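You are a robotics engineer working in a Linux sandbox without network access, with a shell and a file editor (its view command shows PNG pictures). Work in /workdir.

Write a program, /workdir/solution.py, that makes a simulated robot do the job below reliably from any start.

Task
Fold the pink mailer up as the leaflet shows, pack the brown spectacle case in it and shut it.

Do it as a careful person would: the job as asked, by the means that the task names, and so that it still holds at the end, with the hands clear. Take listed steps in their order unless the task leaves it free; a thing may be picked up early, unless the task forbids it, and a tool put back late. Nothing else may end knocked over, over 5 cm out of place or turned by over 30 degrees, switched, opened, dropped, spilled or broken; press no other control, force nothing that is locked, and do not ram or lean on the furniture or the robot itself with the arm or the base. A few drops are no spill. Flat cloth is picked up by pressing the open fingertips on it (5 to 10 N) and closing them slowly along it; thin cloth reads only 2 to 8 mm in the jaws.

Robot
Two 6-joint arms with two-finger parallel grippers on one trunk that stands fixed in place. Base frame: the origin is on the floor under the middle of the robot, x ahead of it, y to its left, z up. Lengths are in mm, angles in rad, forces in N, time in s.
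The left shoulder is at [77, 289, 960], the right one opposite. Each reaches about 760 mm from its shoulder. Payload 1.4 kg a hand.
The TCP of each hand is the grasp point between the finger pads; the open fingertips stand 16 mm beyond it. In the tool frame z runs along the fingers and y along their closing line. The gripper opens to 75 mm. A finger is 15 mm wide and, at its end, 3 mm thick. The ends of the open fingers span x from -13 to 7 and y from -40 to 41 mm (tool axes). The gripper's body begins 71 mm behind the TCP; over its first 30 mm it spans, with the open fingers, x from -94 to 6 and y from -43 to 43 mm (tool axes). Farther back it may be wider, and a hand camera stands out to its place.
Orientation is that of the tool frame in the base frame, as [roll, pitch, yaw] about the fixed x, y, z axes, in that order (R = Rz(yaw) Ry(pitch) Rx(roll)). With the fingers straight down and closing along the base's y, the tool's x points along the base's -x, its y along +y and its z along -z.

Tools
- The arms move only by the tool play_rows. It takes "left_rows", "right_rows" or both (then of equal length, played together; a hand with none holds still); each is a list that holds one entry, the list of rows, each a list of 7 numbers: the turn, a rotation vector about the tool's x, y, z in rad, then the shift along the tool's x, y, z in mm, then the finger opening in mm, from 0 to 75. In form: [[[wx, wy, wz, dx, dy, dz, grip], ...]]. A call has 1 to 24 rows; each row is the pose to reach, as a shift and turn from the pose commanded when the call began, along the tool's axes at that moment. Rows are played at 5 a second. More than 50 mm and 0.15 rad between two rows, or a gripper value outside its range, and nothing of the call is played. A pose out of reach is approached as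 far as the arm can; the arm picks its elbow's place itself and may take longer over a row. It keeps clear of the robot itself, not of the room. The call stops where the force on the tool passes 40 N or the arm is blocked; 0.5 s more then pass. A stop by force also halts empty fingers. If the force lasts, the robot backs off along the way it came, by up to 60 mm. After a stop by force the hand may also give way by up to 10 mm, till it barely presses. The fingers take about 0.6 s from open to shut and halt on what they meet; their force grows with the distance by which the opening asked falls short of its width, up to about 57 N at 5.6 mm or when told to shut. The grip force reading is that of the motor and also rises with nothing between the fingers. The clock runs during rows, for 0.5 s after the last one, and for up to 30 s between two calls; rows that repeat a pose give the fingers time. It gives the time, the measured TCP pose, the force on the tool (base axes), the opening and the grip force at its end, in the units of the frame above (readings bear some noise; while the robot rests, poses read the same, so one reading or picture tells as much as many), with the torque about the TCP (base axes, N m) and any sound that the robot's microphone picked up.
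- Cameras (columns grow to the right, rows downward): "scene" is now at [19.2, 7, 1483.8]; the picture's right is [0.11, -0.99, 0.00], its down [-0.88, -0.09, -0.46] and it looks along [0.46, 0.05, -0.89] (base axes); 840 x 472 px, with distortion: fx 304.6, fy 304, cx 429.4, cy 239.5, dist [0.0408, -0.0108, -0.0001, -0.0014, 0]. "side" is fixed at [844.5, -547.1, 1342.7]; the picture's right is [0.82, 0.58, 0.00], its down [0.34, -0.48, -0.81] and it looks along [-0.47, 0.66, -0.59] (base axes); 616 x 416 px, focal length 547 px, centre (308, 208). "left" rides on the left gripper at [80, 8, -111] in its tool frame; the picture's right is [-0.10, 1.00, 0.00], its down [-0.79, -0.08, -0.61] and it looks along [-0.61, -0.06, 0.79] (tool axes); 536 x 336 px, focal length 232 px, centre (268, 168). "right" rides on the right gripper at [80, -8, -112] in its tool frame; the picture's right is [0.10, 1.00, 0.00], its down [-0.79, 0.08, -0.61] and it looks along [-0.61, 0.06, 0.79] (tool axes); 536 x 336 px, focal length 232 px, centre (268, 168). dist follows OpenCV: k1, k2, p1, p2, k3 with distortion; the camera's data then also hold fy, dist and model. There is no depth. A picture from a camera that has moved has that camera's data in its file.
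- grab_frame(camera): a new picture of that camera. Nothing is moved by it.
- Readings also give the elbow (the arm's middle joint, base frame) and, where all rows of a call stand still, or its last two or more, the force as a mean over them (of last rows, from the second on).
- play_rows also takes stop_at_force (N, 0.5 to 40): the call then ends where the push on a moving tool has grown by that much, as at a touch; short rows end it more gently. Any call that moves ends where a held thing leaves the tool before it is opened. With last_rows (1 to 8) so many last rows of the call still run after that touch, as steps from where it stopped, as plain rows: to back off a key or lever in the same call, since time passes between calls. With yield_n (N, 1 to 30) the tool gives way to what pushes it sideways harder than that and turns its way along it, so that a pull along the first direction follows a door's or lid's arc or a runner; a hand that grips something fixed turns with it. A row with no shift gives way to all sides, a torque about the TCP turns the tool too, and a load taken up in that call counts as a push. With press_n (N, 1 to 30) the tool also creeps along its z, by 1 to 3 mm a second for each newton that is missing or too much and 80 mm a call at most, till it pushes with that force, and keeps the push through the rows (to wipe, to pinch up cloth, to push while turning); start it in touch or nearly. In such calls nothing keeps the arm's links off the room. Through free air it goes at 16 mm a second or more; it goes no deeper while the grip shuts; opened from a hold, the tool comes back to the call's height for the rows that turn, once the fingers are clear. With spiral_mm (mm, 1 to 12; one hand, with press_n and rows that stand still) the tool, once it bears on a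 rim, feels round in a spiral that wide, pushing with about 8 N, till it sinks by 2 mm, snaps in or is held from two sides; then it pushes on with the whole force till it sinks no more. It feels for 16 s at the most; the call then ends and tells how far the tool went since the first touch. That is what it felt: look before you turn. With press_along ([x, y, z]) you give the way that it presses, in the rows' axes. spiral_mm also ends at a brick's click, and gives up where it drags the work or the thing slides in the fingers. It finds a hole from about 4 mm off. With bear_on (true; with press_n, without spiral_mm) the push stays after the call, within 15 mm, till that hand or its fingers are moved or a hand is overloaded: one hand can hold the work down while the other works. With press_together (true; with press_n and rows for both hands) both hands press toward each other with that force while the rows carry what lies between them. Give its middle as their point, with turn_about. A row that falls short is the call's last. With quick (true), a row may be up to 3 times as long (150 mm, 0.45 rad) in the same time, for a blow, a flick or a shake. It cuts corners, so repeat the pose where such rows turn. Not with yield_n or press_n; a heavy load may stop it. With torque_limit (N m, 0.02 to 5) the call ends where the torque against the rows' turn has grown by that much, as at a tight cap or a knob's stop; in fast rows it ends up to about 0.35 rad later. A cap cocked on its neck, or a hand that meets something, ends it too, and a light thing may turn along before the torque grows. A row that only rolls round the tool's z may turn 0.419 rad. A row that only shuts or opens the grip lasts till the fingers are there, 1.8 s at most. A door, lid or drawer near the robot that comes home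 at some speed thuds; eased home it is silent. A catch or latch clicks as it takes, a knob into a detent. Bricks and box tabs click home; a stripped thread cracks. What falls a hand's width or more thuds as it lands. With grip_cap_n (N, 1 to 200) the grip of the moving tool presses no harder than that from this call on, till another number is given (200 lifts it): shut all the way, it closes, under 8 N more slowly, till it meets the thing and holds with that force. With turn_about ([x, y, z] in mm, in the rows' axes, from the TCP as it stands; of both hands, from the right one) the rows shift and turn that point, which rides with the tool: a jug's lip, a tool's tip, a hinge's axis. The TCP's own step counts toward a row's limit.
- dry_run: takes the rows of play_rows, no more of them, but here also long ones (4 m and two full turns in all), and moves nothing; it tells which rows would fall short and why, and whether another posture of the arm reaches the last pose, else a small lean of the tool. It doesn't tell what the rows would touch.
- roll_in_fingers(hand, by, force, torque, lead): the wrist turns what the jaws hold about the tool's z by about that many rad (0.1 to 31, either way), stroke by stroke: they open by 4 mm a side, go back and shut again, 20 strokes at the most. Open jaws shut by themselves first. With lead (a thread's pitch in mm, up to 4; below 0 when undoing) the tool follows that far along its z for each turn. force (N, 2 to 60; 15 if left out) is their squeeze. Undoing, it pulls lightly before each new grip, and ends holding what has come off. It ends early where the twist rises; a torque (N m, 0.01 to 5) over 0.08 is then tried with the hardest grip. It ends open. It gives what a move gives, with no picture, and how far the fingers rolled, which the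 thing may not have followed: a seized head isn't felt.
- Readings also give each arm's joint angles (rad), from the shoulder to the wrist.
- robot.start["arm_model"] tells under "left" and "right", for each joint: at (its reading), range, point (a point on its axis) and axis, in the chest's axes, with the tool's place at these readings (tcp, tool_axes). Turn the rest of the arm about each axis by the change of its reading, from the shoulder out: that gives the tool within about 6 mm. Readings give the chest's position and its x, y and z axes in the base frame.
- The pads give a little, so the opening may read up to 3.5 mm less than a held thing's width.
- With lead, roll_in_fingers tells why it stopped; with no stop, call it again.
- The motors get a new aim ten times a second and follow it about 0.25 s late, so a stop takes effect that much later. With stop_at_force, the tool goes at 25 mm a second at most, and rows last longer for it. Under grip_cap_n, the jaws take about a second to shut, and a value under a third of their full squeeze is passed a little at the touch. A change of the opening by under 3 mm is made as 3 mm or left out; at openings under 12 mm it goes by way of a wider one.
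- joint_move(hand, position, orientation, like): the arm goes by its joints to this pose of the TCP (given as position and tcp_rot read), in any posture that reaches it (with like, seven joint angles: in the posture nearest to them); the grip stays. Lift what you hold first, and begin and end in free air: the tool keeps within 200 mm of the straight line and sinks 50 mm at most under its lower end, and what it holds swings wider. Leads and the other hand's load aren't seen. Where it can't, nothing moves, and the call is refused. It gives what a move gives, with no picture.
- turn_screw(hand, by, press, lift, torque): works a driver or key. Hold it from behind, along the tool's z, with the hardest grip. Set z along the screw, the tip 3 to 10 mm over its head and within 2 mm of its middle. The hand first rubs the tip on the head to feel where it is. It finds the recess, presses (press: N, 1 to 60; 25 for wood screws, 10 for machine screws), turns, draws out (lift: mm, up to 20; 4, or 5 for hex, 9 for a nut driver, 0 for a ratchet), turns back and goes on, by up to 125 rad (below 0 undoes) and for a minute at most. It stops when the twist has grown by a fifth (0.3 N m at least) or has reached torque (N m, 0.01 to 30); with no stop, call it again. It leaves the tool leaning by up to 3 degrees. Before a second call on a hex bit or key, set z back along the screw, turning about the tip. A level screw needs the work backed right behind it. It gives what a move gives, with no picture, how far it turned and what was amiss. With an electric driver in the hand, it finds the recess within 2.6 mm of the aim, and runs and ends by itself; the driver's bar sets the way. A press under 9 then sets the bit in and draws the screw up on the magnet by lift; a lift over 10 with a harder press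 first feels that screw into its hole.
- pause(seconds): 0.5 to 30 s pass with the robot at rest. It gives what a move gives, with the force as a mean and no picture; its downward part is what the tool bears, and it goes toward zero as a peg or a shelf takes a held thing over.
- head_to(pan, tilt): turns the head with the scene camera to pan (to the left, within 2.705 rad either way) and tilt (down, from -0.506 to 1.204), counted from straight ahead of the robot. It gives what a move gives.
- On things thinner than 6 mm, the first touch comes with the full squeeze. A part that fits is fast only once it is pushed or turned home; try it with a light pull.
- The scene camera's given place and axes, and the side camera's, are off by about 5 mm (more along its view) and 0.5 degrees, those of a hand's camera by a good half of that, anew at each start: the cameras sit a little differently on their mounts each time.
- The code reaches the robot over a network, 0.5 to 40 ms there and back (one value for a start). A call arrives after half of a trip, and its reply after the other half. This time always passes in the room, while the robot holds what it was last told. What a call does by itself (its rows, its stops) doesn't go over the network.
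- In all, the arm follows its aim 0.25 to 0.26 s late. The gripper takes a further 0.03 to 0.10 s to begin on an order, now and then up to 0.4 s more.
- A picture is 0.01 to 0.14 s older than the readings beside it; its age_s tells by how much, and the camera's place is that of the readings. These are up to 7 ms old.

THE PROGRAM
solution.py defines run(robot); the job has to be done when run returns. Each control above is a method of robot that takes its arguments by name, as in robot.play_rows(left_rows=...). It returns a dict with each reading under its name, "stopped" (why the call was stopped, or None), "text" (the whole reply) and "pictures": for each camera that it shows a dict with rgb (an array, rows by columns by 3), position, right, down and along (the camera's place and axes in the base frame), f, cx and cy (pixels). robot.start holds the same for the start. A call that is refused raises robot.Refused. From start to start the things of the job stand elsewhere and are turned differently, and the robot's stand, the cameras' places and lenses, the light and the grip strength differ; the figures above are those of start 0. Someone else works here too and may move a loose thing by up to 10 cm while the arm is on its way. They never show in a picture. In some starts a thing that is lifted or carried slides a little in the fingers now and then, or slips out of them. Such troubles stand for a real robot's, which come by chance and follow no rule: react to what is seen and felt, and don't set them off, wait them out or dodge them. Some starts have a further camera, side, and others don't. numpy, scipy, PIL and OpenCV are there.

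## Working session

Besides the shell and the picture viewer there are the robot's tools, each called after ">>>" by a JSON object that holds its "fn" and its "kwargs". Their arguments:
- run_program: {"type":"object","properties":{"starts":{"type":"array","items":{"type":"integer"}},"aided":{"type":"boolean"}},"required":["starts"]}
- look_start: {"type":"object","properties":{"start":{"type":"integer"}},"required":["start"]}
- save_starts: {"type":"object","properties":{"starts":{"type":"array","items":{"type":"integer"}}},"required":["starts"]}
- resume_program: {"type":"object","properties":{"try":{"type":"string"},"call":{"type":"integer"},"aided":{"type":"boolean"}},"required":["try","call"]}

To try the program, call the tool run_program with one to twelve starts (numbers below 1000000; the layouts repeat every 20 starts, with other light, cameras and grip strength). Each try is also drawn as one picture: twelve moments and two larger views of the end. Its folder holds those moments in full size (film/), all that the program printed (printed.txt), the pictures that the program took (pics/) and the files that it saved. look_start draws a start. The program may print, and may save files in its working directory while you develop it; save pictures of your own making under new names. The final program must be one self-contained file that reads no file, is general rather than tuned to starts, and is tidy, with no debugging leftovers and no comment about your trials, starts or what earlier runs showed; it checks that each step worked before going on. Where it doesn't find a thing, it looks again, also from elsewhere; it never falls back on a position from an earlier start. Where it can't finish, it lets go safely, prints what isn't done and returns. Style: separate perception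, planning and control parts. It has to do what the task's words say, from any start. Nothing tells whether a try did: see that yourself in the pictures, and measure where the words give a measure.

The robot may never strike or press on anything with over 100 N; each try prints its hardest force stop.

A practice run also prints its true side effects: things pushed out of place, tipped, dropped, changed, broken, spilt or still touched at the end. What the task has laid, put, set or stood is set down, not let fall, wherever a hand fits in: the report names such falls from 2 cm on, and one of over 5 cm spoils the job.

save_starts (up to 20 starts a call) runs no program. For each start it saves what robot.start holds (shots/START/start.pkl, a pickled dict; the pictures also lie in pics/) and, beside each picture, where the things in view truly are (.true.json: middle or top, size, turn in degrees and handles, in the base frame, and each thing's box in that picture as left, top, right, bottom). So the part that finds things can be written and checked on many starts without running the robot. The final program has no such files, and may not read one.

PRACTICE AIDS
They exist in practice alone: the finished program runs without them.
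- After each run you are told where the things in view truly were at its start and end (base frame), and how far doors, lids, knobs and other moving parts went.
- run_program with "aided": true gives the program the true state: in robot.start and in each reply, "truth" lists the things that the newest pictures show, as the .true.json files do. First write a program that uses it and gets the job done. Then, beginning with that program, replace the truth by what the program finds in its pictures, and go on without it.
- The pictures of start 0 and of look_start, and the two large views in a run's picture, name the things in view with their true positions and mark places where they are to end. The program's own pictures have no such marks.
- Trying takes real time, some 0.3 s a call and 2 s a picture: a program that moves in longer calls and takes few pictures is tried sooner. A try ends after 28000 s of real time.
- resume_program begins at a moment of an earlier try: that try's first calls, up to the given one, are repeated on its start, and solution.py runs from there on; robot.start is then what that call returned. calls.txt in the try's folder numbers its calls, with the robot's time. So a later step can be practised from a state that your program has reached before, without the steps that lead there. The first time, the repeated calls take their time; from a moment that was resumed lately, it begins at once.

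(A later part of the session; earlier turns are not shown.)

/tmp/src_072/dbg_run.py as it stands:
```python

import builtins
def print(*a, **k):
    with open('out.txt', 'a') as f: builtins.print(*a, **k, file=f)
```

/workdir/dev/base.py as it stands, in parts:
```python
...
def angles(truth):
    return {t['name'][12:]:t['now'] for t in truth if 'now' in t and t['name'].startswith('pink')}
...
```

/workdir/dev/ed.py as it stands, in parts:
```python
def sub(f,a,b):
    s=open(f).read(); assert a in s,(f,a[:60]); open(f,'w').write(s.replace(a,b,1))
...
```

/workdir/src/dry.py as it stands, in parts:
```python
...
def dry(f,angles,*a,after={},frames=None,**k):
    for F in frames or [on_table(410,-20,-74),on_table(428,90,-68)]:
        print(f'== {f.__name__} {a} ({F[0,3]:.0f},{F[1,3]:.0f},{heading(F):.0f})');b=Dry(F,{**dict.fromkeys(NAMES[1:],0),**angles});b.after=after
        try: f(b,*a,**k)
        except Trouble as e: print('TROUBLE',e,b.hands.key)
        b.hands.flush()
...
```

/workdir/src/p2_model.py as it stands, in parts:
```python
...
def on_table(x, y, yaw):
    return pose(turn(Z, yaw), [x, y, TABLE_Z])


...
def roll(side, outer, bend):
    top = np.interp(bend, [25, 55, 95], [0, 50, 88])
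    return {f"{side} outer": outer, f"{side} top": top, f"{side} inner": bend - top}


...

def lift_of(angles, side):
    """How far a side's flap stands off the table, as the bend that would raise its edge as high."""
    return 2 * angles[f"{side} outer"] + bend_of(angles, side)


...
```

```bash
cd /workdir/src; cat p5_control.py; cat dry.py; cat ../dev/dryall.py; cat x_a.py x_b.py mk mkclean
```

```text
# ------------------------------------------------------------------ control


NO_LOAD = np.zeros((2, 3))


class Way:
    """One stage of a hand's path: its pose, its opening, and the force that a point of it exerts.

    drive is the direction in which it has to push harder if that point lags behind.
    """

    def __init__(self, tool, opening=None, point=TIP, force=0, drive=0, torque=0):
        self.tool, self.opening, self.point = tool, opening, point
        self.force, self.drive, self.torque = np.zeros((3, 3)) + np.broadcast_arrays(force, drive, torque, X)[:3]

    def place(self):
        return apply(self.tool, self.point)

    def shifted(self, shift):
        return Way(pose(np.eye(3), shift) @ self.tool, self.opening, self.point)

    def raised(self, height):
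        return self.shifted(Z * height)

    def backed(self, length):
        return self.shifted(-self.tool[:3, 2] * length)

    def swivelled(self, angle):
        matrix = turn(Z, angle) @ self.tool[:3, :3]
        return Way(pose(matrix, self.place() - matrix @ self.point), self.opening, self.point)

    def pushing(self, more, drive=0):
        return Way(self.tool, self.opening, self.point, self.force + more, self.drive + drive, self.torque)


def rows_between(a, b):
    change = difference(a, b)
    return 1 + int(max(np.linalg.norm(change[3:]) / 45, np.linalg.norm(change[:3]) / 8))


def in_step(paths):
    """Both hands' lists as one list of pairs, the shorter one drawn out."""
    length = max(map(len, paths.values()))
    return [{side: path[max((k + 1) * len(path) // length - 1, 0)] for side, path in paths.items()}
            for k in range(length)]


class Hands:
    """Moves both soft arms, making up for their sag, their friction and the loads wanted."""
    FRICTION = np.radians([0.36, 0.72, 0.5, 0.36, 0.48, 0.36])
    FLEX = 0.55
    SAG = np.radians([0, 0.05, -0.12, 0.03, -0.03, 0])

    def __init__(self, robot):
        self.robot, self.reading = robot, robot.start
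        self.arms = {side: Arm(robot.start, side) for side in SIDES}
        self.commanded = {side: read_pose(robot.start, side) for side in SIDES}
        self.sense = {side: np.zeros(6) for side in SIDES}
        self.aim = {side: self.joints(side) for side in SIDES}
        self.goal = dict(self.aim)
        self.load = dict.fromkeys(SIDES, NO_LOAD)
        self.opening = dict.fromkeys(SIDES, OPEN)
        self.astray, self.unsure = set(), set()

    def joints(self, side):
        return self.arms[side].read_joints(self.reading) - BACKLASH * self.sense[side]

    def tool(self, side):
        return self.arms[side].true_pose(self.joints(side))

    def width(self, side):
        return self.reading[f"{side}_grip_width"]

    def trace(self, side, frame, ways, step):
        """The joint angles, load and opening at even steps along straight stages."""
        arm, joints = self.arms[side], self.goal[side]
        last, stages = (arm.true_pose(joints), self.load[side], self.opening[side]), []
        for way in ways:
            tool, force = frame @ way.tool, frame[:3, :3] @ way.force
            load = np.array([force, np.cross(tool[:3, :3] @ way.point, force) + frame[:3, :3] @ way.torque])
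            opening = last[2] if way.opening is None else way.opening
            change = difference(last[0], tool)
            count = 1 + int(max(np.linalg.norm(change[3:]) / step, np.linalg.norm(change[:3]) / 7,
                                np.linalg.norm(force - last[1][0]) / 4, abs(opening - last[2]) / 25))
            for share in np.arange(1, count + 1) / count:
                joints = arm.reach(last[0] @ nudge(change * share), way.point, joints)
                stages.append((joints, last[1] + (load - last[1]) * share,
                               last[2] + (opening - last[2]) * share))
            last = (tool, load, opening)
        return stages

    def follow(self, frame, paths, step=12, grip=None, **options):
        """Each hand named passes through its ways, which are given in the frame."""
        for side in self.astray & set(paths):
            self.set_anew(side)
        paths = {side: self.trace(side, frame, ways, step) for side, ways in paths.items()}
        if grip is not None:
            paths = {side: [(joints, load, grip) for joints, load, _ in stages]
                     for side, stages in paths.items()}
        self.play(paths, **options)

    def drive(self, frame, paths, step=6, most=14):
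        """Follows the ways one by one, pushing harder or less hard by how far each hand lags."""
        extra = dict.fromkeys(paths, 0.0)
        for ways in zip(*paths.values()):
            ways = dict(zip(paths, ways))
            self.follow(frame, {side: [way.pushing(way.drive * extra[side])]
                                for side, way in ways.items()}, step)
            for side, way in ways.items():
                lag = (way.place() - apply(inverse(frame) @ self.tool(side), way.point)) @ way.drive
                extra[side] = np.clip(extra[side] + 0.22 * lag, -way.force @ way.drive, most)
                self.on_step(side, frame, way, extra[side])

    def chase(self, frame, paths, most=20):
        """Follows both hands' ways one by one, aiming beyond them by how far each hand lags.

        The left hand backs the work. Where it gives way along the frame's y, the right one
        follows, and that one also pushes harder as it lags. Returns whether the backing held.
        """
        lead, extra = {side: np.zeros(3) for side in paths}, dict.fromkeys(paths, 0.0)
        for stage, ways in enumerate(zip(*paths.values())):
            ways = dict(zip(paths, ways))
            self.follow(frame, {side: [way.shifted(lead[side]).pushing(way.force + way.drive * extra[side])]
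                                for side, way in ways.items()}, 6)
            lags = {side: way.place() + way.force * self.FLEX - apply(inverse(frame) @ self.tool(side), way.point)
                    for side, way in ways.items()}
            for side, way in ways.items():
                lag = lags[side] - lags["left"] * Y
                lead[side] += 0.6 * lag
                lead[side] *= most / max(np.linalg.norm(lead[side]), most)
                if side == "right" and way.force @ way.drive > 2:
                    extra[side] = np.clip(extra[side] + 0.13 * lag @ way.drive, -3, 6)
                self.on_step(side, frame, way, extra[side])
            if stage > 3 and (ways["left"].force * self.FLEX - lags["left"]) @ Y > 6.5:
                return False
        return True

    def on_step(self, *a): pass

    def grip(self, side, opening, cap=200, rows=3):
        self.play({side: [(self.goal[side], self.load[side], opening)] * rows}, grip_cap_n=cap)

    def swing(self, **goals):
        """Each hand named goes by its joints to a (joint angles, opening), in free air."""
        paths = {}
        for side, (joints, opening) in goals.items():
            off = difference(self.commanded[side], read_pose(self.reading, side))
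            if side in self.astray | self.unsure or np.linalg.norm(off * [4, 4, 4, 1, 1, 1]) > 18:
                self.set_anew(side)
            count = 1 + int(np.abs((joints - self.goal[side]) * [2, 2, 2, 1, 1, 1]).max() / 0.12)
            paths[side] = [(self.goal[side] + (joints - self.goal[side]) * (k + 1) / count,
                            NO_LOAD, opening) for k in range(count)]
        self.play(paths)

    def back_off(self):
        """Whatever the arms were last told, the jaws open a little; low hands draw back and rise."""
        self.opening, rows = {side: min(self.width(side) + (40 if self.width(side) > 1 else 0), OPEN) for side in SIDES}, {}
        for side in SIDES:
            tool = read_pose(self.reading, side)
            back, up = np.array([-Z, tool[2, :3]]) * (tool[2, 3] < TABLE_Z + 190)
            shifts = [back * a + up * b for a, b in ((0, 0), (0, 0), (0, 0), (20, 3), (45, 10), (65, 35), (75, 70))]
            rows[f"{side}_rows"] = [[[0, 0, 0, *shift.tolist(), self.opening[side]] for shift in shifts]]
        self.reading = self.robot.play_rows(**rows, grip_cap_n=200)
        self.astray.update(SIDES)

    def set_anew(self, side):
        """After a move that fell short, gives the arm a known aim again, close to where it is."""
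        arm, now = self.arms[side], read_pose(self.reading, side)
        self.astray.discard(side)
        self.unsure.add(side)
        self.commanded[side] = now
        for shift in (Z * 10, unit(arm.points[1] + Z * 300 - now[:3, 3]) * 30):
            tool = pose(np.eye(3), shift) @ now
            try:
                self.reading = self.robot.joint_move(
                    hand=side, position=tool[:3, 3].tolist(), like=self.reading[f"{side}_joint angles"],
                    orientation=Rotation.from_matrix(tool[:3, :3]).as_euler("xyz").tolist())
            except self.robot.Refused:
                continue
            self.commanded[side] = tool
            self.unsure.discard(side)
            break
        self.sense[side], self.load[side] = np.zeros(6), NO_LOAD
        self.aim[side] = self.goal[side] = arm.solve(self.commanded[side], self.joints(side), true=False)[0]

    def aims(self, side, stages):
        """What to ask of the joints so that they come to the stages' angles and loads."""
        arm, result = self.arms[side], []
        for joints, load, opening in stages:
            change = joints - self.goal[side]
            self.sense[side] = np.where(np.abs(change) > 0.001, np.sign(change), self.sense[side])
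            lead = arm.jacobian(joints)[1].T @ load.ravel() / 1000 / STIFFNESS
            aim = np.clip(joints + lead + self.FRICTION * self.sense[side] + self.SAG, *arm.limits)
            count = rows_between(arm.chain(self.aim[side])[0], arm.chain(aim)[0])
            result += [(arm.chain(self.aim[side] + (aim - self.aim[side]) * (k + 1) / count)[0],
                        opening) for k in range(count)]
            self.aim[side], self.goal[side] = aim, joints
            self.load[side], self.opening[side] = load, opening
        return result

    def row(self, side, tool, opening):
        step = difference(self.commanded[side], tool)
        return [*np.radians(step[:3]).tolist(), *step[3:].tolist(), float(opening)]

    def play(self, paths, **options):
        """Plays the stages. It goes on if a flap leaves the jaws or, once, a row falls barely short."""
        queue, spared = in_step({side: self.aims(side, stages) for side, stages in paths.items()}), False
        while queue:
            batch = [step for step in queue[:24] if step.keys() == queue[0].keys()]
            rows = {f"{side}_rows": [[self.row(side, *step[side]) for step in batch]] for side in batch[0]}
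            try:
                self.reading = self.robot.play_rows(**rows, **options)
                self.on_reply()
                stop = self.reading["stopped"]
            except self.robot.Refused as refusal:
                stop = str(refusal)
            if not stop and "out of reach" in self.reading["text"]:
                short = re.search(r"row (\d+): ([^;]*); short by ([\d.]+) mm and ([\d.]+) rad", self.reading["text"])
                if short and not spared and float(short[3]) < 4.5 and float(short[4]) < 0.06:
                    batch, spared = batch[:int(short[1])], True
                    self.unsure.update(batch[0])
                else:
                    stop = short[2] if short else "a hand fell short of its place"
            if not stop:
                self.commanded.update({side: tool for side, (tool, _) in batch[-1].items()})
                queue = queue[len(batch):]
            elif "left the tool" in stop:
                row = re.search(r"row (\d+)", stop)
                queue = queue[int(row[1]) - 1 if row else 0:]
                queue = self.taking_up(queue[0]) + queue[1:]
            else:
                self.astray.update(SIDES)
                raise Trouble(stop)

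    def taking_up(self, step):
        """The steps by which both hands regain their aims, which a stop has set to their readings."""
        paths = {}
        for side in SIDES:
            now, held = read_pose(self.reading, side), self.arms[side].chain(self.aim[side])[0]
            tool, opening = step.get(side, (held, self.opening[side]))
            count = 2 + 2 * rows_between(now, tool)
            paths[side] = [(between(now, tool, (k + 1) / count), opening) for k in range(count)]
            self.commanded[side] = now
        self.unsure.update(SIDES)
        return in_step(paths)

    def on_reply(self): pass
exec(open('/workdir/src/chk.py').read())
import inspect
def checkq(F,q,ops,angles):
    out={};geo={};pts=place_points(panel_poses(angles),PL,PP)
    for s in q:
        arm=ARMS[s];ch=arm.chain(q[s]);op=ops[s];T=ch[0]
        out[s[0]+'lim']=np.degrees(min((q[s]-arm.limits[0]).min(),(arm.limits[1]-q[s]).min(),2.95-q[s][2],q[s][2]-.35))
        P=apply(T,np.vstack([p for p,_ in parts(s,op)]));C,R=spheres(ch);geo[s]=(P,C,R,op,T)
        beam=lambda p:np.linalg.norm(np.maximum(np.c_[p[:,0]-185,p[:,2]-845],0),axis=1)+np.minimum(np.maximum(p[:,0]-185,p[:,2]-845),0)
        out[s[0]+'beam']=min(beam(P).min(),(beam(C)-R).min())
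        leaf=lambda p:np.maximum((545+max(F[1,3]+20,0)*1.05+.5*(p[:,2]-740)-p@INWARD)*.9,p[:,2]-1060)
        out[s[0]+'leaf']=min(leaf(P).min(),(leaf(C)-R).min())
        loc=apply(inverse(T),P);out[s[0]+'tab']=min(P[loc[:,2]<-10,2].min(),(C[:,2]-R).min())-740
        d=np.minimum(sdist(s,op,inverse(F)@T,pts),(np.linalg.norm(apply(F,pts)[:,None]-C,axis=2)-R).min(1))-1.4
        for i,n in enumerate(NAMES):
            if abs(pts[PL==i,2]).max()>4: out[s[0]+':'+SHORT[n]]=d[PL==i].min()
    a,b=geo['left'],geo['right']
    out['arms']=min(sdist('left',a[3],a[4],b[0]).min(),sdist('right',b[3],b[4],a[0]).min(),(sdist('left',a[3],a[4],b[1])-b[2]).min(),(sdist('right',b[3],b[4],a[1])-a[2]).min(),(np.linalg.norm(a[1][:,None]-b[1],axis=2)-a[2][:,None]-b[2]).min())
    return out
class DryHands(Hands):
    def joints(s,side): return s.goal[side] if hasattr(s,'goal') else s.arms[side].home
    def width(s,side): return s.opening[side] or getattr(s,'fakew',50)
    def on_step(s,*a): pass
    def play(s,paths,**o):
        fr=[f for f in inspect.stack(0) if 'p8_' in f.filename or 'p9_' in f.filename];key=(fr[0].function,fr[0].lineno) if fr else ('?',0)
        if key!=s.key: s.flush();s.key=key
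        n=max(map(len,paths.values()))
        for k in range(n):
            for side,p in paths.items(): s.goal[side],s.load[side],s.opening[side]=p[max((k+1)*len(p)//n-1,0)]
            s.n+=1
            if k%2 and k<n-1: continue
            A={**s.b.angles,**(fr[0].frame.f_locals.get('rests',{}) if fr else {})}
            for kk,v in checkq(s.b.frame,s.goal,s.opening,A).items():
                if kk[0] in [x[0] for x in paths] or kk=='arms':
                    if kk not in s.worst or v<s.worst[kk][0]: s.worst[kk]=(v,s.n)
    def flush(s):
        t=' '.join(f'{k}={v:.0f}@{n}' for k,(v,n) in s.worst.items() if v<(8 if ':' in k else 12 if 'tab' in k or 'lim' in k else 20))
        if t: print(f'  {s.key[0]}:{s.key[1]} n{s.n}',t)
        s.worst={};s.n=0
class Dry(Bench):
    def __init__(b,F,angles):
        b.hands=h=DryHands(type('R',(),dict(start=ST0)));h.b=b;h.key=None;h.worst={};h.n=0;b.arms=h.arms;b.frame=F;b.angles=dict(angles);b.watching=set(SIDES);b.entries={}
        t=apply(F,[0,20,20])
        for s in SIDES: h.goal[s]=b.lookout(s)
    def look(b,*a,**k):
        b.angles.update(getattr(b,'after',{}));b.withdraw();b.hands.flush()
def rep(*a,**k): pass
def dry(f,angles,*a,after={},frames=None,**k):
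    for F in frames or [on_table(410,-20,-74),on_table(428,90,-68)]:
        print(f'== {f.__name__} {a} ({F[0,3]:.0f},{F[1,3]:.0f},{heading(F):.0f})');b=Dry(F,{**dict.fromkeys(NAMES[1:],0),**angles});b.after=after
        try: f(b,*a,**k)
        except Trouble as e: print('TROUBLE',e,b.hands.key)
        b.hands.flush()
def zs(b): pass
exec(open('/workdir/src/dry.py').read())
import json
rng=np.random.default_rng(int(sys.argv[2]) if len(sys.argv)>2 else 0)
class Fast(DryHands):
    def play(s,paths,**o):
        for side,p in paths.items():
            q=np.array([s.goal[side]]+[x[0] for x in p]);s.jump=max(s.jump,np.abs(np.diff(q,axis=0)).max());s.goal[side],s.load[side],s.opening[side]=p[-1]
SEEN={};_r=Arm.reach;REL=[0]
def reach(a,goal,point,q):
    q0=q;q=a.solve(goal,q,point=point)[0];lim=np.flatnonzero((q<=a.limits[0]+1e-3)|(q>=a.limits[1]-1e-3))
    if 'v' in sys.argv[1] and (len(lim) or (abs(q-q0).max()>.35 and q0 is not a.home)):
        fr=[f for f in traceback.extract_stack() if 'p8' in f.filename][-1];SEEN[(fr.name,fr.lineno,a.side,tuple(lim.tolist()))]=(q.round(1),(apply(goal,point)[2]-740).round())
    q=_r(a,goal,point,q0);REL[0]=max(REL[0],np.linalg.norm(difference(goal,a.true_pose(q))[:3]));return q
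Arm.reach=reach
def bench(F,A):
    b=Dry(F,{**dict.fromkeys(NAMES[1:],0),**A});b.hands.__class__=Fast;b.hands.jump=0;b.felt=set();b.hands.reading=dict(b.hands.reading,text='');b.case=pose(turn(Z,4),[11,6,BOARD])
    for a in b.arms.values(): a.errors[:6]=rng.normal(size=6)*[.7,.7,.7,1.8,1.8,3]
    return b
if 'c' in sys.argv[1]:
  for n in range(20):
    T=json.load(open(f'/workdir/shots/{n}/pics/000_scene.true.json'));T=T if isinstance(T,list) else T['things'];t=[x for x in T if 'spectacle' in x['name']][0];out=f'{n} {t["centre"][:2]} {t["yaw"]}'
    for k in range(3):
        b=bench(on_table(425,-20,-70),{});case=on_table(*t['centre'][:2],t['yaw']);place=apply(on_table(425,88 if n in(1,5,6,9) else -20,-70),PARKING);out+=' | '
        for _ in range(4):
            for side,goal in (('right',place),('right',HANDOVER),('left',HANDOVER)):
                g=case_grasp(b.arms[side],case,goal)
                if g: case=case_frame(b.arms[side],goal,g);out+=side[0]+('P' if goal is place else 'H')+f'{np.degrees(np.arccos(-g.tool[2,2])):.0f}/{abs(g.place()[0]):.0f} ';break
            else:
                for side in ('right','left'):
                    h=case_hook(b.arms[side],case)
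                    if h: case=case@pose(np.eye(3),unit(h.tool[:3,0]*[1,1,0])*95);out+='hook ';break
                else: out+='NONE';break
            if g and goal is place: break
    print(out)
if 's' in sys.argv[1]:
    L={'left inner':21,'right inner':21};W={**L,'front':88,'back':76,'left front ear':-39,'right front ear':-39};E={**W,'back':66,'front':80,**{e:83 for e in EAR_STANCES}};R={**E,'back':80,**roll('right',90,179)};T={**R,**roll('left',90,179),'front':90,'back':90};Wg={**T,'left wing':42,'right wing':42};D={**T,'left wing':94,'right wing':94,'tuck':33}
    ears=lambda s:[f'{s} back ear',f'{s} front ear']
    for f,A,*a in [(lift_side_flap,{},'left'),(lift_side_flap,{},'right'),(lift_front_wall,L),(scoop_back_wall,{**L,'front':22}),(raise_back_wall,{**L,'front':22,'back':43}),(raise_front_wall,{**L,'front':22,'back':78}),(fold_ears,W,'left',ears('left')),(fold_ears,W,'right',ears('right')),(shift_tray,E,None),(crease_side_wall,E,'right'),(square_walls,E),(close_side_wall,{**E,**roll('right',25,56)},'right'),(crease_side_wall,R,'left'),(crease_side_wall,{**R,**roll('left',30,20)},'left'),(close_side_wall,{**R,**roll('left',25,56)},'left'),(centre_case,T),(bend_wings,T),(double_wing,Wg,'left'),(double_wing,{**Wg,'left wing':94},'right'),(bend_tuck,{**D,'tuck':0}),(crease_lid,D),(fold_tuck,{**D,'lid':38}),(shut_lid,{**D,'lid':38,'tuck':64}),(press_lid,{**D,'lid':83,'tuck':95})]:
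        out=''
        if len(sys.argv)>3 and not re.search(sys.argv[3],f.__name__): continue
        for k in range(10):
            pk=A.get('left outer')==90 and f is not centre_case;c=np.array([[(425,-20,-70),(425,88+k//5*45,-70)],[(398,0,-87),(418,80,-82)]][pk][k%2])+rng.uniform(-1,1,3)*[18,18,8];b=bench(on_table(*c),A);REL[0]=0
            try: f(b,*([on_table(398,0,-87)] if a==[None] else a));out+=f' {REL[0]:.0f}'+(f'(j{b.hands.jump:.1f})' if b.hands.jump>.35 else '')
            except Trouble as e: out+=f' X{c.round().astype(int).tolist()}L{[t.lineno for t in traceback.extract_tb(e.__traceback__) if "p8" in t.filename][-1]}'
        print(f.__name__,*a[:1],out,flush=True)
for k,v in SEEN.items(): print(k,v)
def main(robot): TRUTH['verbose']=0; do_job(Aided(robot))
def main(robot):
    b = resume(robot)
    for s in SIDES:
        print('>>',s); b.attempt(double_wing,s); b.look()
#!/bin/sh
cd /workdir/src; cat p[1-9]_*.py dbg.py dbg_run.py "$@" > ../solution.py; python3 -m py_compile ../solution.py
#!/usr/bin/env python3
import glob,re,py_compile
s=''.join(open(f).read() for f in sorted(glob.glob('/workdir/src/p[1-9]_*.py')))
s=re.sub(r'\n    def on_(step|reply)\(.*\n','',s)
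s='\n'.join(l for l in s.split('\n') if not re.match(r"\s*(rep\(|print\('|self\.on_(step|reply))",l))
s=re.sub(r'\n+(# -----)',r'\n\n\n\1',s); s=re.sub(r'\n{4,}','\n\n\n',s).rstrip()+'\n'
assert not re.search(r'TRUTH|\brep\(|\bzs\(',s)
open('/workdir/solution.py','w').write(s); py_compile.compile('/workdir/solution.py',doraise=True); print(len(s.split('\n')),'lines')
```

```bash
cd /workdir/src; python3 - <<'E'
exec(open('/workdir/dev/ed.py').read())
sub('p2_model.py','''def lift_of(angles, side):''','''def is_open(angles):
    """Whether the shutting of the lid is still to begin."""
    return angles["lid"] < 18 and angles["tuck"] < 50


def lift_of(angles, side):''')
sub('p5_control.py','float(short[4]) < 0.06','float(short[4]) < 0.1')
E
cat ../dev/ed.py; cd ..; cat odd brief step; ./brief 124 | cut -c1-220 | grep -A1 -E "bend tuck|double wing right" | grep -v '^--' | head -70
```

```text
def sub(f,a,b):
    s=open(f).read(); assert a in s,(f,a[:60]); open(f,'w').write(s.replace(a,b,1))
def cut(f,a,z,b):
    s=open(f).read(); i=s.index(a); j=s.index(z,i+1) if z else len(s); open(f,'w').write(s[:i]+b+s[j:])
#!/bin/sh
# odd RUN : only unusual steps
/workdir/brief $1 | python3 -c "
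import sys,re
L=[l.rstrip() for l in sys.stdin if '~~' not in l and 'left the tool' not in l and 'click, click' not in l]
def name(l):
    m=re.match(r'\d+@\d+ ([a-z ]+?) (\d) ',l); return m and (m[1],int(m[2]))
for i,l in enumerate(L):
    n=name(l); m=re.match(r'\d+@.*?\[(\S+) (\S+) (\S+)\]',l)
    if l.startswith('    packed'):
        if name(L[i-1]) and name(L[i-1])[0] in('pack case','centre case'): print(l)
        continue
    if l.startswith('    case'): continue
    if m:
        end=next((k for k in range(i,len(L)) if L[k].startswith('===')),len(L))
        again=n and n[0] not in('slide blank','shift tray') and (n[1]>1 or any(name(k)==(n[0],2) for k in L[i:end]))
        if not(again or abs(float(m[1]))>6 or abs(float(m[2]))+abs(float(m[3]))>22 or not n or n[0]=='centre case'): continue
    print(re.sub(r' +',' ',l.replace('/workdir/runs/',''))[:125])
"
#!/bin/sh
# brief RUN : one line per step
for d in /workdir/runs/$1*; do echo "=== $d"; grep -h '~~\|^LOOK\|^>>\|TROUBLE\|^case\|^packed\|^calib\|^[a-z_]*: \|!!' $d/out.txt | python3 -c "
import sys,re
old={};pre=''
for l in sys.stdin:
    l=l.rstrip()
    if l.startswith('>>'): pre+=l[3:]+' ';continue
    if l.startswith('LOOK'):
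        A=dict(re.findall(r'(\w+)=(-?\d+)',l));ch=' '.join(f'{k}={v}' for k,v in {**{k:'0' for k in old},**A}.items() if abs(int(v)-int(old.get(k,0)))>2);old=A
        m=re.match(r'LOOK(\d+) call (\d+) t(\d+) at (\S+) moved (\[.*?\]) vs (\[.*?\]) (\S+)',l);c=re.search(r'case.*',l)
        sq=lambda s:re.sub(r'[ .]+',' ',s).replace('[ ','[').replace(' ]',']').replace('-0','0')
        print(f'{m[1]}@{m[2]} {pre}{m[4]} {sq(m[5])} {ch}',('vs'+m[6]) if max(abs(float(x)) for x in m[6][1:-1].split())>3 else '',m[7] if float(m[7])<.7 else '',l[l.index('ERR'):] if re.search(r'ERR \S',l) else '');pre=''
    else: print('   ',re.sub(r'the commanded pose is now the measured one|approached as far as the arm can','',l.strip())[:150])
"; tail -3 $d/printed.txt 2>/dev/null; done
#!/bin/sh
# step RUN_startS 'name n'
awk -v k=">> $2" 'index($0,k)==1{p=1} p{print} /^LOOK/{if(p)exit}' /workdir/runs/$1/out.txt | sed 's/the commanded pose is now the measured one//' | cut -c1-${3:-135}
21@607 double wing right 1 403,0,-89 [-1 -4 -1] RW=96   ERR LW+7
    packed [6 9 19] 1 seen [5 10 0]
22@622 bend tuck 1 404,-0,-88 [0 1 1] tuck=35   ERR LW+10
    packed [7 9 19] 1 seen [3 9 1]
22@585 double wing right 1 393,63,-86 [-2 -7 -4] RW=95   
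    packed [0 8 19] 4 seen [-2 10 2]
23@600 bend tuck 1 395,62,-86 [0 2 2] tuck=34   ERR LW+7
    packed [0 7 19] 3 seen [-3 9 2]
22@598 double wing right 1 395,-6,-89 [-2 1 -2] RW=95   
    packed [0 9 19] 1 seen [0 11 2]
23@613 bend tuck 1 406,-9,-90 [-1 3 11] tuck=32   
    packed [0 6 19] 1 seen [-1 9 2]
20@569 double wing right 1 413,24,-82 [-1 1 0] RW=95 vs[0 3 4]  
    packed [1 11 19] 0 seen [2 12 0]
21@584 bend tuck 1 417,27,-82 [0 -2 5] tuck=33  0.67 
    packed [1 8 19] 0 seen [3 8 1]
21@586 double wing right 1 379,72,-100 [-20 -23 -26] RW=47   
22@590 379,71,-100 [0 1 0]    
24@629 double wing right 2 380,77,-102 [-20 -22 -26] RW=50   ERR LW+7
25@633 381,77,-102 [0 0 1]    
27@672 double wing right 3 381,78,-103 [-20 -23 -27]    
28@676 382,79,-103 [0 0 0]    
30@715 double wing right 4 413,66,-80 [3 -7 6] RW=66   
    packed [0 23 19] 5 seen [0 26 4]
31@743 double wing right 5 418,74,-77 [3 -7 6]    
    packed [0 24 19] 4 seen [0 26 4]
    TROUBLE the step 'double wing right' doesn't succeed
=== /workdir/runs/124_start47
22@605 double wing right 1 402,-9,-86 [0 0 1] RW=95   
    packed [-1 8 19] 1 seen [0 9 1]
23@620 bend tuck 1 401,-10,-86 [-1 2 -1] tuck=36   
    packed [-1 8 19] 1 seen [-1 8 1]
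22@607 double wing right 1 397,-1,-87 [-2 -3 -1] RW=94   
    packed [-4 15 19] 4 seen [-3 17 5]
23@622 bend tuck 1 402,-3,-86 [1 2 5] tuck=32   ERR LW+6
    packed [-3 12 19] 5 seen [-5 13 3]
22@603 double wing right 1 424,106,-81 [-3 -3 -2] RW=94   
    packed [0 10 19] 1 seen [1 12 1]
23@618 bend tuck 1 428,104,-81 [0 3 4] tuck=34   
    packed [1 10 19] 1 seen [1 11 1]
25@661 double wing right 1 406,-0,-88 [-1 -1 0] RW=95   
    packed [-3 6 19] 4 seen [-3 8 3]
26@676 bend tuck 1 409,-0,-88 [0 0 4] tuck=33   
    packed [-3 3 19] 4 seen [-4 5 3]
21@595 double wing right 1 399,1,-87 [0 -2 -1] RW=94   
    packed [-4 6 19] 2 seen [-3 8 0]
22@610 bend tuck 1 407,-2,-87 [0 3 7] tuck=34   ERR LW+6
    packed [-2 3 19] 2 seen [-3 5 0]
23@642 double wing right 1 404,-15,-89 [-1 -2 -2] RW=94   
    packed [-1 7 19] 3 seen [-1 8 2]
24@657 bend tuck 1 411,-15,-89 [0 1 7] tuck=31   
    packed [0 5 19] 3 seen [0 7 3]
21@589 double wing right 1 401,-4,-85 [0 0 1] RW=95   
    packed [-2 6 19] 3 seen [0 7 1]
22@604 bend tuck 1 405,-5,-85 [0 1 4] tuck=33   
    packed [-2 4 19] 3 seen [0 5 2]
```

```bash
cd /workdir/src; cat dbg.py dbg_run.py
```

```text
import pickle, time, traceback
np.set_printoptions(suppress=True, linewidth=200)
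LOG = []
TRUE_NAMES = {'front wall': 'front', 'back wall': 'back', 'lid': 'lid', 'tuck flap': 'tuck'}
for _s in SIDES:
    TRUE_NAMES.update({f'{_s} outer wall': f'{_s} outer', f'{_s} wall top': f'{_s} top', f'{_s} inner wall': f'{_s} inner', f'{_s} front ear': f'{_s} front ear', f'{_s} back ear': f'{_s} back ear', f'{_s} lid wing': f'{_s} wing'})
def true_frame(truth):
    m = [t for t in truth or [] if t['name'] == 'pink mailer']
    return on_table(*m[0]['centre'][:2], m[0]['yaw']) if m else None
MID = {n: np.r_[(np.min(p[3], 0) + np.max(p[3], 0)) / 2, 0] for n, p in PANELS.items()}
def true_angles(truth):
    seen = {TRUE_NAMES[t['name'][12:]]: t for t in truth or [] if t['name'][12:] in TRUE_NAMES and 'now' in t}
    A = {k: t['now'] for k, t in seen.items()}; F = true_frame(truth)
    stale = [n for n in NAMES[1:] if n not in A and any(carries(n, k) for k in seen)]
    if stale and F is not None:
        old = TRUTH.get('A', {})
        def res(x):
            P = panel_poses({**A, **dict(zip(stale, x))})
            return np.r_[np.concatenate([apply(F @ P[NAMES.index(k)], MID[k]) - t['centre'] for k, t in seen.items()]), .02 * (x - [old.get(n, 0) for n in stale])]
        A.update(zip(stale, least_squares(res, [old.get(n, 0) + .1 for n in stale]).x))
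    return A
def slim(r): return {k: v for k, v in r.items() if k not in ('pictures', 'text', 'truth')}
def dump(robot): pickle.dump(dict(log=LOG, start=robot.start), open('log.pkl', 'wb'))
TRUTH = {}
SHORT = {n: ''.join(w[0] for w in n.split()).upper() if ' ' in n else n for n in NAMES}
def rep(b, side, label, point=TIP, cams=('side',)):
    h = b.hands; cams = cams if TRUTH.get('pics') else ()
    for c in cams:
        r = b.robot.grab_frame(camera=c if TRUTH.get('side', 1) else 'scene'); TRUTH['F'] = true_frame(r['truth']) if true_frame(r['truth']) is not None else TRUTH.get('F')
        TRUTH.setdefault('A', {}).update(true_angles(r['truth']))
    if not cams:
        t = h.reading.get('truth'); TRUTH.setdefault('A', {}).update(true_angles(t))
        if true_frame(t) is not None: TRUTH['F'] = true_frame(t)
    G = inverse(b.frame); T = G @ h.tool(side); want = G @ h.arms[side].true_pose(h.goal[side]); d = difference(b.frame, TRUTH['off'] @ TRUTH['F'])
    was = TRUTH.get('was', {}); TRUTH['was'] = dict(TRUTH['A'])
    print(f"{label:8s}{side[0]} tip", apply(T, point).round(0), 'err', (apply(T, point) - apply(want, point)).round(0), 'rot', round(np.linalg.norm(difference(want, T)[:3])), 'f', (G[:3, :3] @ h.reading[side + '_contact_force']).round(0),
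          f"w{h.width(side):.0f}/{h.reading[side + '_grasp_force']:.0f}N", 'box', d[2:5].round(0), ' '.join(f'{SHORT[k]}={v:.0f}' for k, v in TRUTH['A'].items() if abs(v - was.get(k, 0)) > 1.5))
def zs(b):
    t = b.robot.grab_frame(camera='scene')['truth']
    print('    z', {SHORT[TRUE_NAMES[x['name'][12:]]]: apply(inverse(b.frame), apply(TRUTH['off'], x['centre'])).round(0).tolist() for x in t if x['name'][12:] in ('front wall', 'right front ear', 'left front ear', 'lid')})
def state(b, name='state', quiet=False):
    h = b.hands
    d = dict(clock=h.reading['clock'], frame=b.frame, angles=b.angles, table_colour=b.table_colour, errors={s: a.errors for s, a in h.arms.items()}, mounts={s: a.mount for s, a in h.arms.items()}, arms={s: vars(a) for s, a in h.arms.items()},
             hands={k: getattr(h, k) for k in 'commanded sense aim goal load opening'.split()}, truth={k: v for k, v in TRUTH.items() if k not in ('bench', 'watch', 'verbose', 'pics')}, extra={k: v for k, v in vars(b).items() if k not in ('robot', 'hands', 'shot', 'views', 'arms', 'entries')})
    pickle.dump(d, open(name + '.pkl', 'wb')); quiet or print('STATE', name, 'clock', h.reading['clock'])
class Counted:
    def __init__(s, robot): s._r = robot
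    def __getattr__(s, k):
        a = getattr(s._r, k)
        if k in ('start', 'Refused'): return a
        def f(*x, **y):
            TRUTH['calls'] = TRUTH.get('calls', 0) + 1
            return a(*x, **y)
        return f
def restore(robot, path, call=None, cls=None):
    robot = Counted(robot)
    d = pickle.load(open(path, 'rb')); cls = cls or Aided; b = cls.__new__(cls); h = Hands.__new__(Hands)
    ref = Hands(type('R', (), dict(start=pickle.load(open('/workdir/shots/0/start.pkl', 'rb'))))); vars(h).update(vars(ref))
    h.robot, h.reading = robot, robot.start; vars(h).update(d['hands'])
    for s in SIDES: vars(h.arms[s]).update(d['arms'][s])
    b.entries = {}; b.felt = {s + ' wall creased' for s in SIDES if bend_of(d['truth']['A'], s) > 40}; b.case = None; b.elbow_room = 0; vars(b).update(d['extra']); b.robot, b.hands, b.arms = robot, h, h.arms; TRUTH.update(d['truth']); TRUTH['calls'] = call or TRUTH['calls']
    TRUTH['bench'] = lambda: b
    assert abs(d.get('clock', robot.start['clock']) - robot.start['clock']) < .6, 'wrong call'
    return b
def resume(robot, runs='1*'):
    import glob
    for f in sorted(glob.glob(f'/workdir/runs/{runs}/out.txt'), reverse=True):
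        for n, t in re.findall(r'LOOK(\d+) call \d+ t(\d+)', open(f).read()):
            p = f[:-7] + f's{int(n):02d}.pkl'
            if abs(int(t) - robot.start['clock']) < 1.1 and glob.glob(p):
                d = pickle.load(open(p, 'rb'))
                if abs(d['clock'] - robot.start['clock']) < .3 and all(np.linalg.norm(d['hands']['commanded'][s][:3, 3] - robot.start[s + '_position']) < 25 for s in SIDES):
                    print('resumed', p); return restore(robot, p)
def fmt(A): return ' '.join(f'{SHORT[k]}={v:.0f}' for k, v in A.items() if abs(v) > 1.5)
class Aided(Bench):
    """frame by vision, angles by truth; logs each look"""
    def __init__(self, robot): Bench.__init__(self, Counted(robot)); TRUTH['side'] = 'side' in robot.start['pictures']
    def view(self, camera):
        v = Bench.view(self, camera); t = self.shot.get('truth')
        TRUTH.setdefault('A', {}).update(true_angles(t)); TRUTH['T'] = t
        if true_frame(t) is not None: TRUTH['F'] = true_frame(t)
        for c in t or []:
            if c['name'] == 'brown spectacle case': TRUTH['C'] = c
        return v
    def survey(self):
        Bench.survey(self); TRUTH['off'] = self.frame @ inverse(TRUTH['F'])
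    def estimate(self, views):
        t = time.process_time(); S = Bench.estimate(self, views); t = time.process_time() - t
        ref = TRUTH['off'] @ TRUTH['F']; A = {**self.angles, **TRUTH['A']}
        n = TRUTH['n'] = TRUTH.get('n', 0) + 1
        pickle.dump(dict(views=[(v.picture, v.camera, v.table_colour, v.free) for v in views], before=(self.frame, self.angles), frame=ref, angles=A, truth=TRUTH['T'], off=TRUTH['off']), open(f'look{n:02d}.pkl', 'wb'))
        red = lambda a: {**{k: v for k, v in a.items() if 'top' not in k}, **{s + ' inner': lift_of(a, s) for s in SIDES}}
        err = ' '.join(f'{SHORT[k]}{v - red(A)[k]:+.0f}' for k, v in red(S.angles).items() if abs(v - red(A)[k]) > (3.5 if k in ('back', 'lid', 'front') else 6))
        print(f"LOOK{n} call {TRUTH.get('calls')} t{self.hands.reading['clock']:.0f} at {S.frame[0,3]:.0f},{S.frame[1,3]:.0f},{heading(S.frame):.0f} moved", difference(self.frame, S.frame)[2:5].round(0), 'vs', difference(ref, S.frame)[2:5].round(0), f'{S.share:.2f}', fmt(A), f'cpu{t:.0f}', 'ERR', err)
        return S
    def look(self):
        Bench.look(self); state(self, f"s{TRUTH['n']:02d}", quiet=True)
        c = apply(inverse(TRUTH['F']), TRUTH['C']['centre'])
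        if is_tray(self.angles) and self.angles['lid'] < 25 and (self.case is not None or abs(c[0]) < 150):
            print('packed', c.round(), round(wrap(2 * (TRUTH['C']['yaw'] - heading(TRUTH['F']))) / 2), 'seen', self.case is not None and np.r_[self.case[:2, 3], heading(self.case)].round())
def _on_step(h, side, frame, way, extra):
    if not way.drive.any() or 'off' not in TRUTH: return
    t = h.reading.get('truth'); A = TRUTH.setdefault('A', {}); old = dict(A); A.update(true_angles(t))
    if true_frame(t) is not None: TRUTH['F'] = true_frame(t)
    p = apply(inverse(frame) @ h.tool(side), way.point)
    print(f"  .{side[0]}", apply(inverse(TRUTH['off'] @ TRUTH['F']) @ frame, p).round(0), 'err', (p - way.place()).round(0), f'F{np.linalg.norm(way.force):.0f}{extra:+.0f}', 'box', difference(frame, TRUTH['off'] @ TRUTH['F'])[2:5].round(0), ' '.join(f'{SHORT[k]}={v:.0f}' for k, v in A.items() if abs(v - old.get(k, 0)) > .7))
Hands.on_step = _on_step

def _on_reply(h):
    extra = [l for l in h.reading['text'].split('\n') if not l.startswith(('clock', 'left_', 'right_', 'chest', 'head', 'left joints', 'right joints', 'stops so far'))]
    if extra: print('  !!', f"t{h.reading['clock']:.0f}", extra)
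    F = true_frame(h.reading.get('truth'))
    if F is not None:
        d = difference(TRUTH.get('last', F), F)
        if np.linalg.norm(d[2:5] * [2, 1, 1]) > 5:
            fr = [f for f in traceback.extract_stack() if f.name not in ('<module>', 'run', 'main', 'do_job', 'work_through', 'attempt', '_on_reply', 'play') and f.filename == 'solution.py']
            print('  ~~ box', d[2:5].round().astype(int).tolist(), 'call', TRUTH['calls'], fr[0].name, '|', fr[0].line[:70])
        if np.linalg.norm(d[2:5] * [2, 1, 1]) > 5 or 'last' not in TRUTH: TRUTH['last'] = F
    for s in TRUTH.get('watch', ()): rep(TRUTH['bench'](), s, str(TRUTH['calls']), cams=())
    if TRUTH.get('both'):
        print('     ', TRUTH['calls'], *[f"{s[0]} {difference(h.arms[s].chain(h.aim[s])[0], read_pose(h.reading, s)).round()} q{np.degrees(h.joints(s)).round()}" for s in SIDES], [l for l in h.reading['text'].split('\n') if ' joints' in l or 'stops' in l])
Hands.on_reply = _on_reply

import builtins
def print(*a, **k):
    text = ' '.join(map(str, a))
    text = re.sub(r'\[[-\d. ]+\]', lambda m: '[' + ' '.join(str(int(float(x))) if float(x) == int(float(x)) else x for x in m[0][1:-1].split()) + ']', text)
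    with open('out.txt', 'a') as f: builtins.print(text, file=f)
def run(robot):
    try: main(robot)
    except Trouble as e: print('TROUBLE', e)
    except Exception: print('TROUBLE', traceback.format_exc()[-700:].replace('\n', ' '))
```

```bash
cd /workdir; export OMP_NUM_THREADS=1 OPENBLAS_NUM_THREADS=1; sed -i "s/(centre_case,T),/(centre_case,T),(carry_tray,T,None),/; s/pk=A.get('left outer')==90 and f is not centre_case/pk=A.get('left outer')==90 and f not in (centre_case,carry_tray)/" dev/dryall.py; python3 dev/dryall.py s 0 'carry|double|crease_lid|fold_tuck|shut_lid'; cat > /tmp/d.py <<'E'
exec(open('/workdir/src/dry.py').read())
T={**roll('right',90,179),**roll('left',90,179),'front':90,'back':90,**{e:90 for e in EAR_STANCES}}
D={**T,'left wing':94,'right wing':94,'tuck':62,'lid':22}
dry(carry_tray,T,on_table(398,0,-87),frames=[on_table(425,-20,-70),on_table(440,-40,-60),on_table(400,-10,-80)])
dry(carry_tray,T,on_table(418,80,-82),frames=[on_table(425,90,-70),on_table(440,140,-60)])
dry(carry_tray,D,on_table(398,0,-87),frames=[on_table(317,0,-87),on_table(340,20,-110),on_table(450,0,-70)])
E
python3 /tmp/d.py
```

```text
carry_tray None  0 0 0 6(j0.4) 0 4 9(j0.4) 9 2 5
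double_wing left  0 0 0 0 0 0 0 1 0 0
double_wing right  0 1 0 0 0 5 0 7 0 0
crease_lid  0 0 0 0 0 0 0 0 0 0
fold_tuck  0 3 0 0 0 3 0 2 0 1
shut_lid  0 0 0 1 0 0 0 2 0 0
== carry_tray (array([[  0.05233596,   0.99862953,   0.        , 398.        ],
       [ -0.99862953,   0.05233596,   0.        ,   0.        ],
       [  0.        ,   0.        ,   1.        , 740.        ],
       [  0.        ,   0.        ,   0.        ,   1.        ]]),) (425,-20,-70)
  carry_tray:349 n15 rlim=0@15
  carry_tray:350 n9 l:LO=3@9 l:LFE=4@9 l:LBE=4@9 l:LW=1@9 rlim=1@1 r:RO=3@9 r:RFE=4@9 r:RBE=4@9 r:RW=1@9
  carry_tray:354 n7 l:LO=1@1 l:LI=6@1 l:LFE=2@1 l:LBE=2@1 l:LW=-1@4 rlim=12@1 r:RO=1@5 r:RI=6@5 r:RFE=2@5 r:RBE=2@5 r:RW=-1@3
  carry_tray:356 n11 l:LO=2@1 l:LI=7@1 l:LFE=3@1 l:LBE=3@1 l:LW=0@1 r:RO=2@1 r:RI=7@1 r:RFE=3@1 r:RBE=3@1 r:RW=0@1
== carry_tray (array([[  0.05233596,   0.99862953,   0.        , 398.        ],
       [ -0.99862953,   0.05233596,   0.        ,   0.        ],
       [  0.        ,   0.        ,   1.        , 740.        ],
       [  0.        ,   0.        ,   0.        ,   1.        ]]),) (440,-40,-60)
  carry_tray:349 n16 rlim=0@1
  carry_tray:350 n9 l:LO=3@9 l:LFE=4@9 l:LBE=4@9 l:LW=1@9 rlim=0@1 r:RO=3@9 r:RFE=4@9 r:RBE=4@9 r:RW=2@9
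  carry_tray:354 n12 l:LO=-4@3 l:LI=1@3 l:LFE=-3@3 l:LBE=-1@3 l:LW=-3@3 rlim=0@1 r:RO=0@2 r:RI=6@2 r:RFE=1@2 r:RBE=2@10 r:RW=-2@4
  carry_tray:356 n10 l:LO=3@1 l:LFE=4@1 l:LBE=4@1 l:LW=1@1 r:RO=3@1 r:RFE=4@1 r:RBE=4@1 r:RW=1@1
== carry_tray (array([[  0.05233596,   0.99862953,   0.        , 398.        ],
       [ -0.99862953,   0.05233596,   0.        ,   0.        ],
       [  0.        ,   0.        ,   1.        , 740.        ],
       [  0.        ,   0.        ,   0.        ,   1.        ]]),) (400,-10,-80)
  carry_tray:350 n9 l:LO=3@9 l:LFE=4@9 l:LBE=4@9 l:LW=1@9 r:RO=3@9 r:RFE=4@9 r:RBE=4@9 r:RW=1@9
  carry_tray:354 n4 l:LO=1@2 l:LI=6@2 l:LFE=2@2 l:LBE=2@2 l:LW=-1@2 r:RO=1@2 r:RI=6@2 r:RFE=2@3 r:RBE=2@3 r:RW=-1@4
  carry_tray:356 n11 l:LO=2@1 l:LI=7@1 l:LFE=3@1 l:LBE=3@1 l:LW=0@1 r:RO=2@1 r:RI=7@1 r:RFE=3@1 r:RBE=3@1 r:RW=0@1
== carry_tray (array([[  0.1391731 ,   0.99026807,   0.        , 418.        ],
       [ -0.99026807,   0.1391731 ,   0.        ,  80.        ],
       [  0.        ,   0.        ,   1.        , 740.        ],
       [  0.        ,   0.        ,   0.        ,   1.        ]]),) (425,90,-70)
  carry_tray:349 n15 rlim=0@15
  carry_tray:350 n9 l:LO=3@9 l:LFE=4@9 l:LBE=4@9 l:LW=1@9 rlim=4@1 r:RO=3@9 r:RFE=4@9 r:RBE=4@9 r:RW=1@9
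  carry_tray:354 n4 l:LO=1@1 l:LI=6@1 l:LFE=2@4 l:LBE=2@4 l:LW=-1@4 r:RO=1@3 r:RI=6@3 r:RFE=2@3 r:RBE=2@3 r:RW=-1@1
  carry_tray:356 n10 l:LO=3@1 l:LFE=4@1 l:LBE=4@1 l:LW=1@1 r:RO=3@1 r:RFE=4@1 r:RBE=4@1 r:RW=1@1
== carry_tray (array([[  0.1391731 ,   0.99026807,   0.        , 418.        ],
       [ -0.99026807,   0.1391731 ,   0.        ,  80.        ],
       [  0.        ,   0.        ,   1.        , 740.        ],
       [  0.        ,   0.        ,   0.        ,   1.        ]]),) (440,140,-60)
  carry_tray:349 n14 rlim=-6@14
  carry_tray:350 n9 l:LO=3@9 l:LFE=4@9 l:LBE=4@9 l:LW=1@9 rlim=-6@1 r:RO=2@9 r:RI=7@9 r:RFE=4@9 r:RBE=5@9
  carry_tray:354 n11 l:LO=1@2 l:LI=6@2 l:LFE=2@11 l:LBE=2@11 l:LW=-1@11 rlim=-6@4 r:back=7@7 r:RO=-4@7 r:RT=4@7 r:RI=-2@7 r:RFE=1@2 r:RBE=-4@7 r:RW=-10@7
  carry_tray:356 n10 l:LO=3@1 l:LFE=4@1 l:LBE=4@1 l:LW=1@1 r:RO=3@1 r:RFE=4@1 r:RBE=4@1 r:RW=1@1
== carry_tray (array([[  0.05233596,   0.99862953,   0.        , 398.        ],
       [ -0.99862953,   0.05233596,   0.        ,   0.        ],
       [  0.        ,   0.        ,   1.        , 740.        ],
       [  0.        ,   0.        ,   0.        ,   1.        ]]),) (317,0,-87)
  carry_tray:350 n9 l:LO=3@9 l:LFE=4@9 l:LBE=4@9 r:RO=3@9 r:RFE=4@9 r:RBE=4@9
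  carry_tray:354 n11 l:LO=1@11 l:LI=6@11 l:LFE=2@11 l:LBE=2@11 r:RO=0@10 r:RI=6@10 r:RFE=2@10 r:RBE=2@11
  carry_tray:356 n10 l:LO=3@1 l:LFE=4@1 l:LBE=4@1 r:RO=3@1 r:RFE=4@1 r:RBE=4@1
== carry_tray (array([[  0.05233596,   0.99862953,   0.        , 398.        ],
       [ -0.99862953,   0.05233596,   0.        ,   0.        ],
       [  0.        ,   0.        ,   1.        , 740.        ],
       [  0.        ,   0.        ,   0.        ,   1.        ]]),) (340,20,-110)
  carry_tray:349 n16 llim=9@1
  carry_tray:350 n9 l:LO=3@9 l:LFE=4@9 l:LBE=4@9 rbeam=-20@7 r:RO=3@9 r:RFE=4@9 r:RBE=4@9
  carry_tray:354 n14 l:LO=1@3 l:LI=6@3 l:LFE=2@2 l:LBE=2@2 rbeam=-15@1 r:RO=-3@12 r:RI=2@12 r:RFE=-2@12 r:RBE=2@14
  carry_tray:356 n11 l:LO=2@1 l:LI=7@1 l:LFE=3@1 l:LBE=3@1 r:RO=2@1 r:RI=7@1 r:RFE=3@1 r:RBE=3@1
== carry_tray (array([[  0.05233596,   0.99862953,   0.        , 398.        ],
       [ -0.99862953,   0.05233596,   0.        ,   0.        ],
       [  0.        ,   0.        ,   1.        , 740.        ],
       [  0.        ,   0.        ,   0.        ,   1.        ]]),) (450,0,-70)
  carry_tray:349 n14 rlim=0@14
  carry_tray:350 n9 l:LO=3@9 l:LFE=4@9 l:LBE=4@9 rlim=-3@9 r:RO=3@9 r:RFE=4@9 r:RBE=4@9
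  carry_tray:354 n10 l:LO=1@1 l:LI=6@1 l:LFE=2@1 l:LBE=2@1 rlim=-3@1 r:RO=1@8 r:RI=6@8 r:RFE=2@1 r:RBE=2@7
  carry_tray:356 n11 l:LO=2@1 l:LI=7@1 l:LFE=3@1 l:LBE=3@1 r:RO=2@1 r:RI=7@1 r:RFE=3@1 r:RBE=3@1
```

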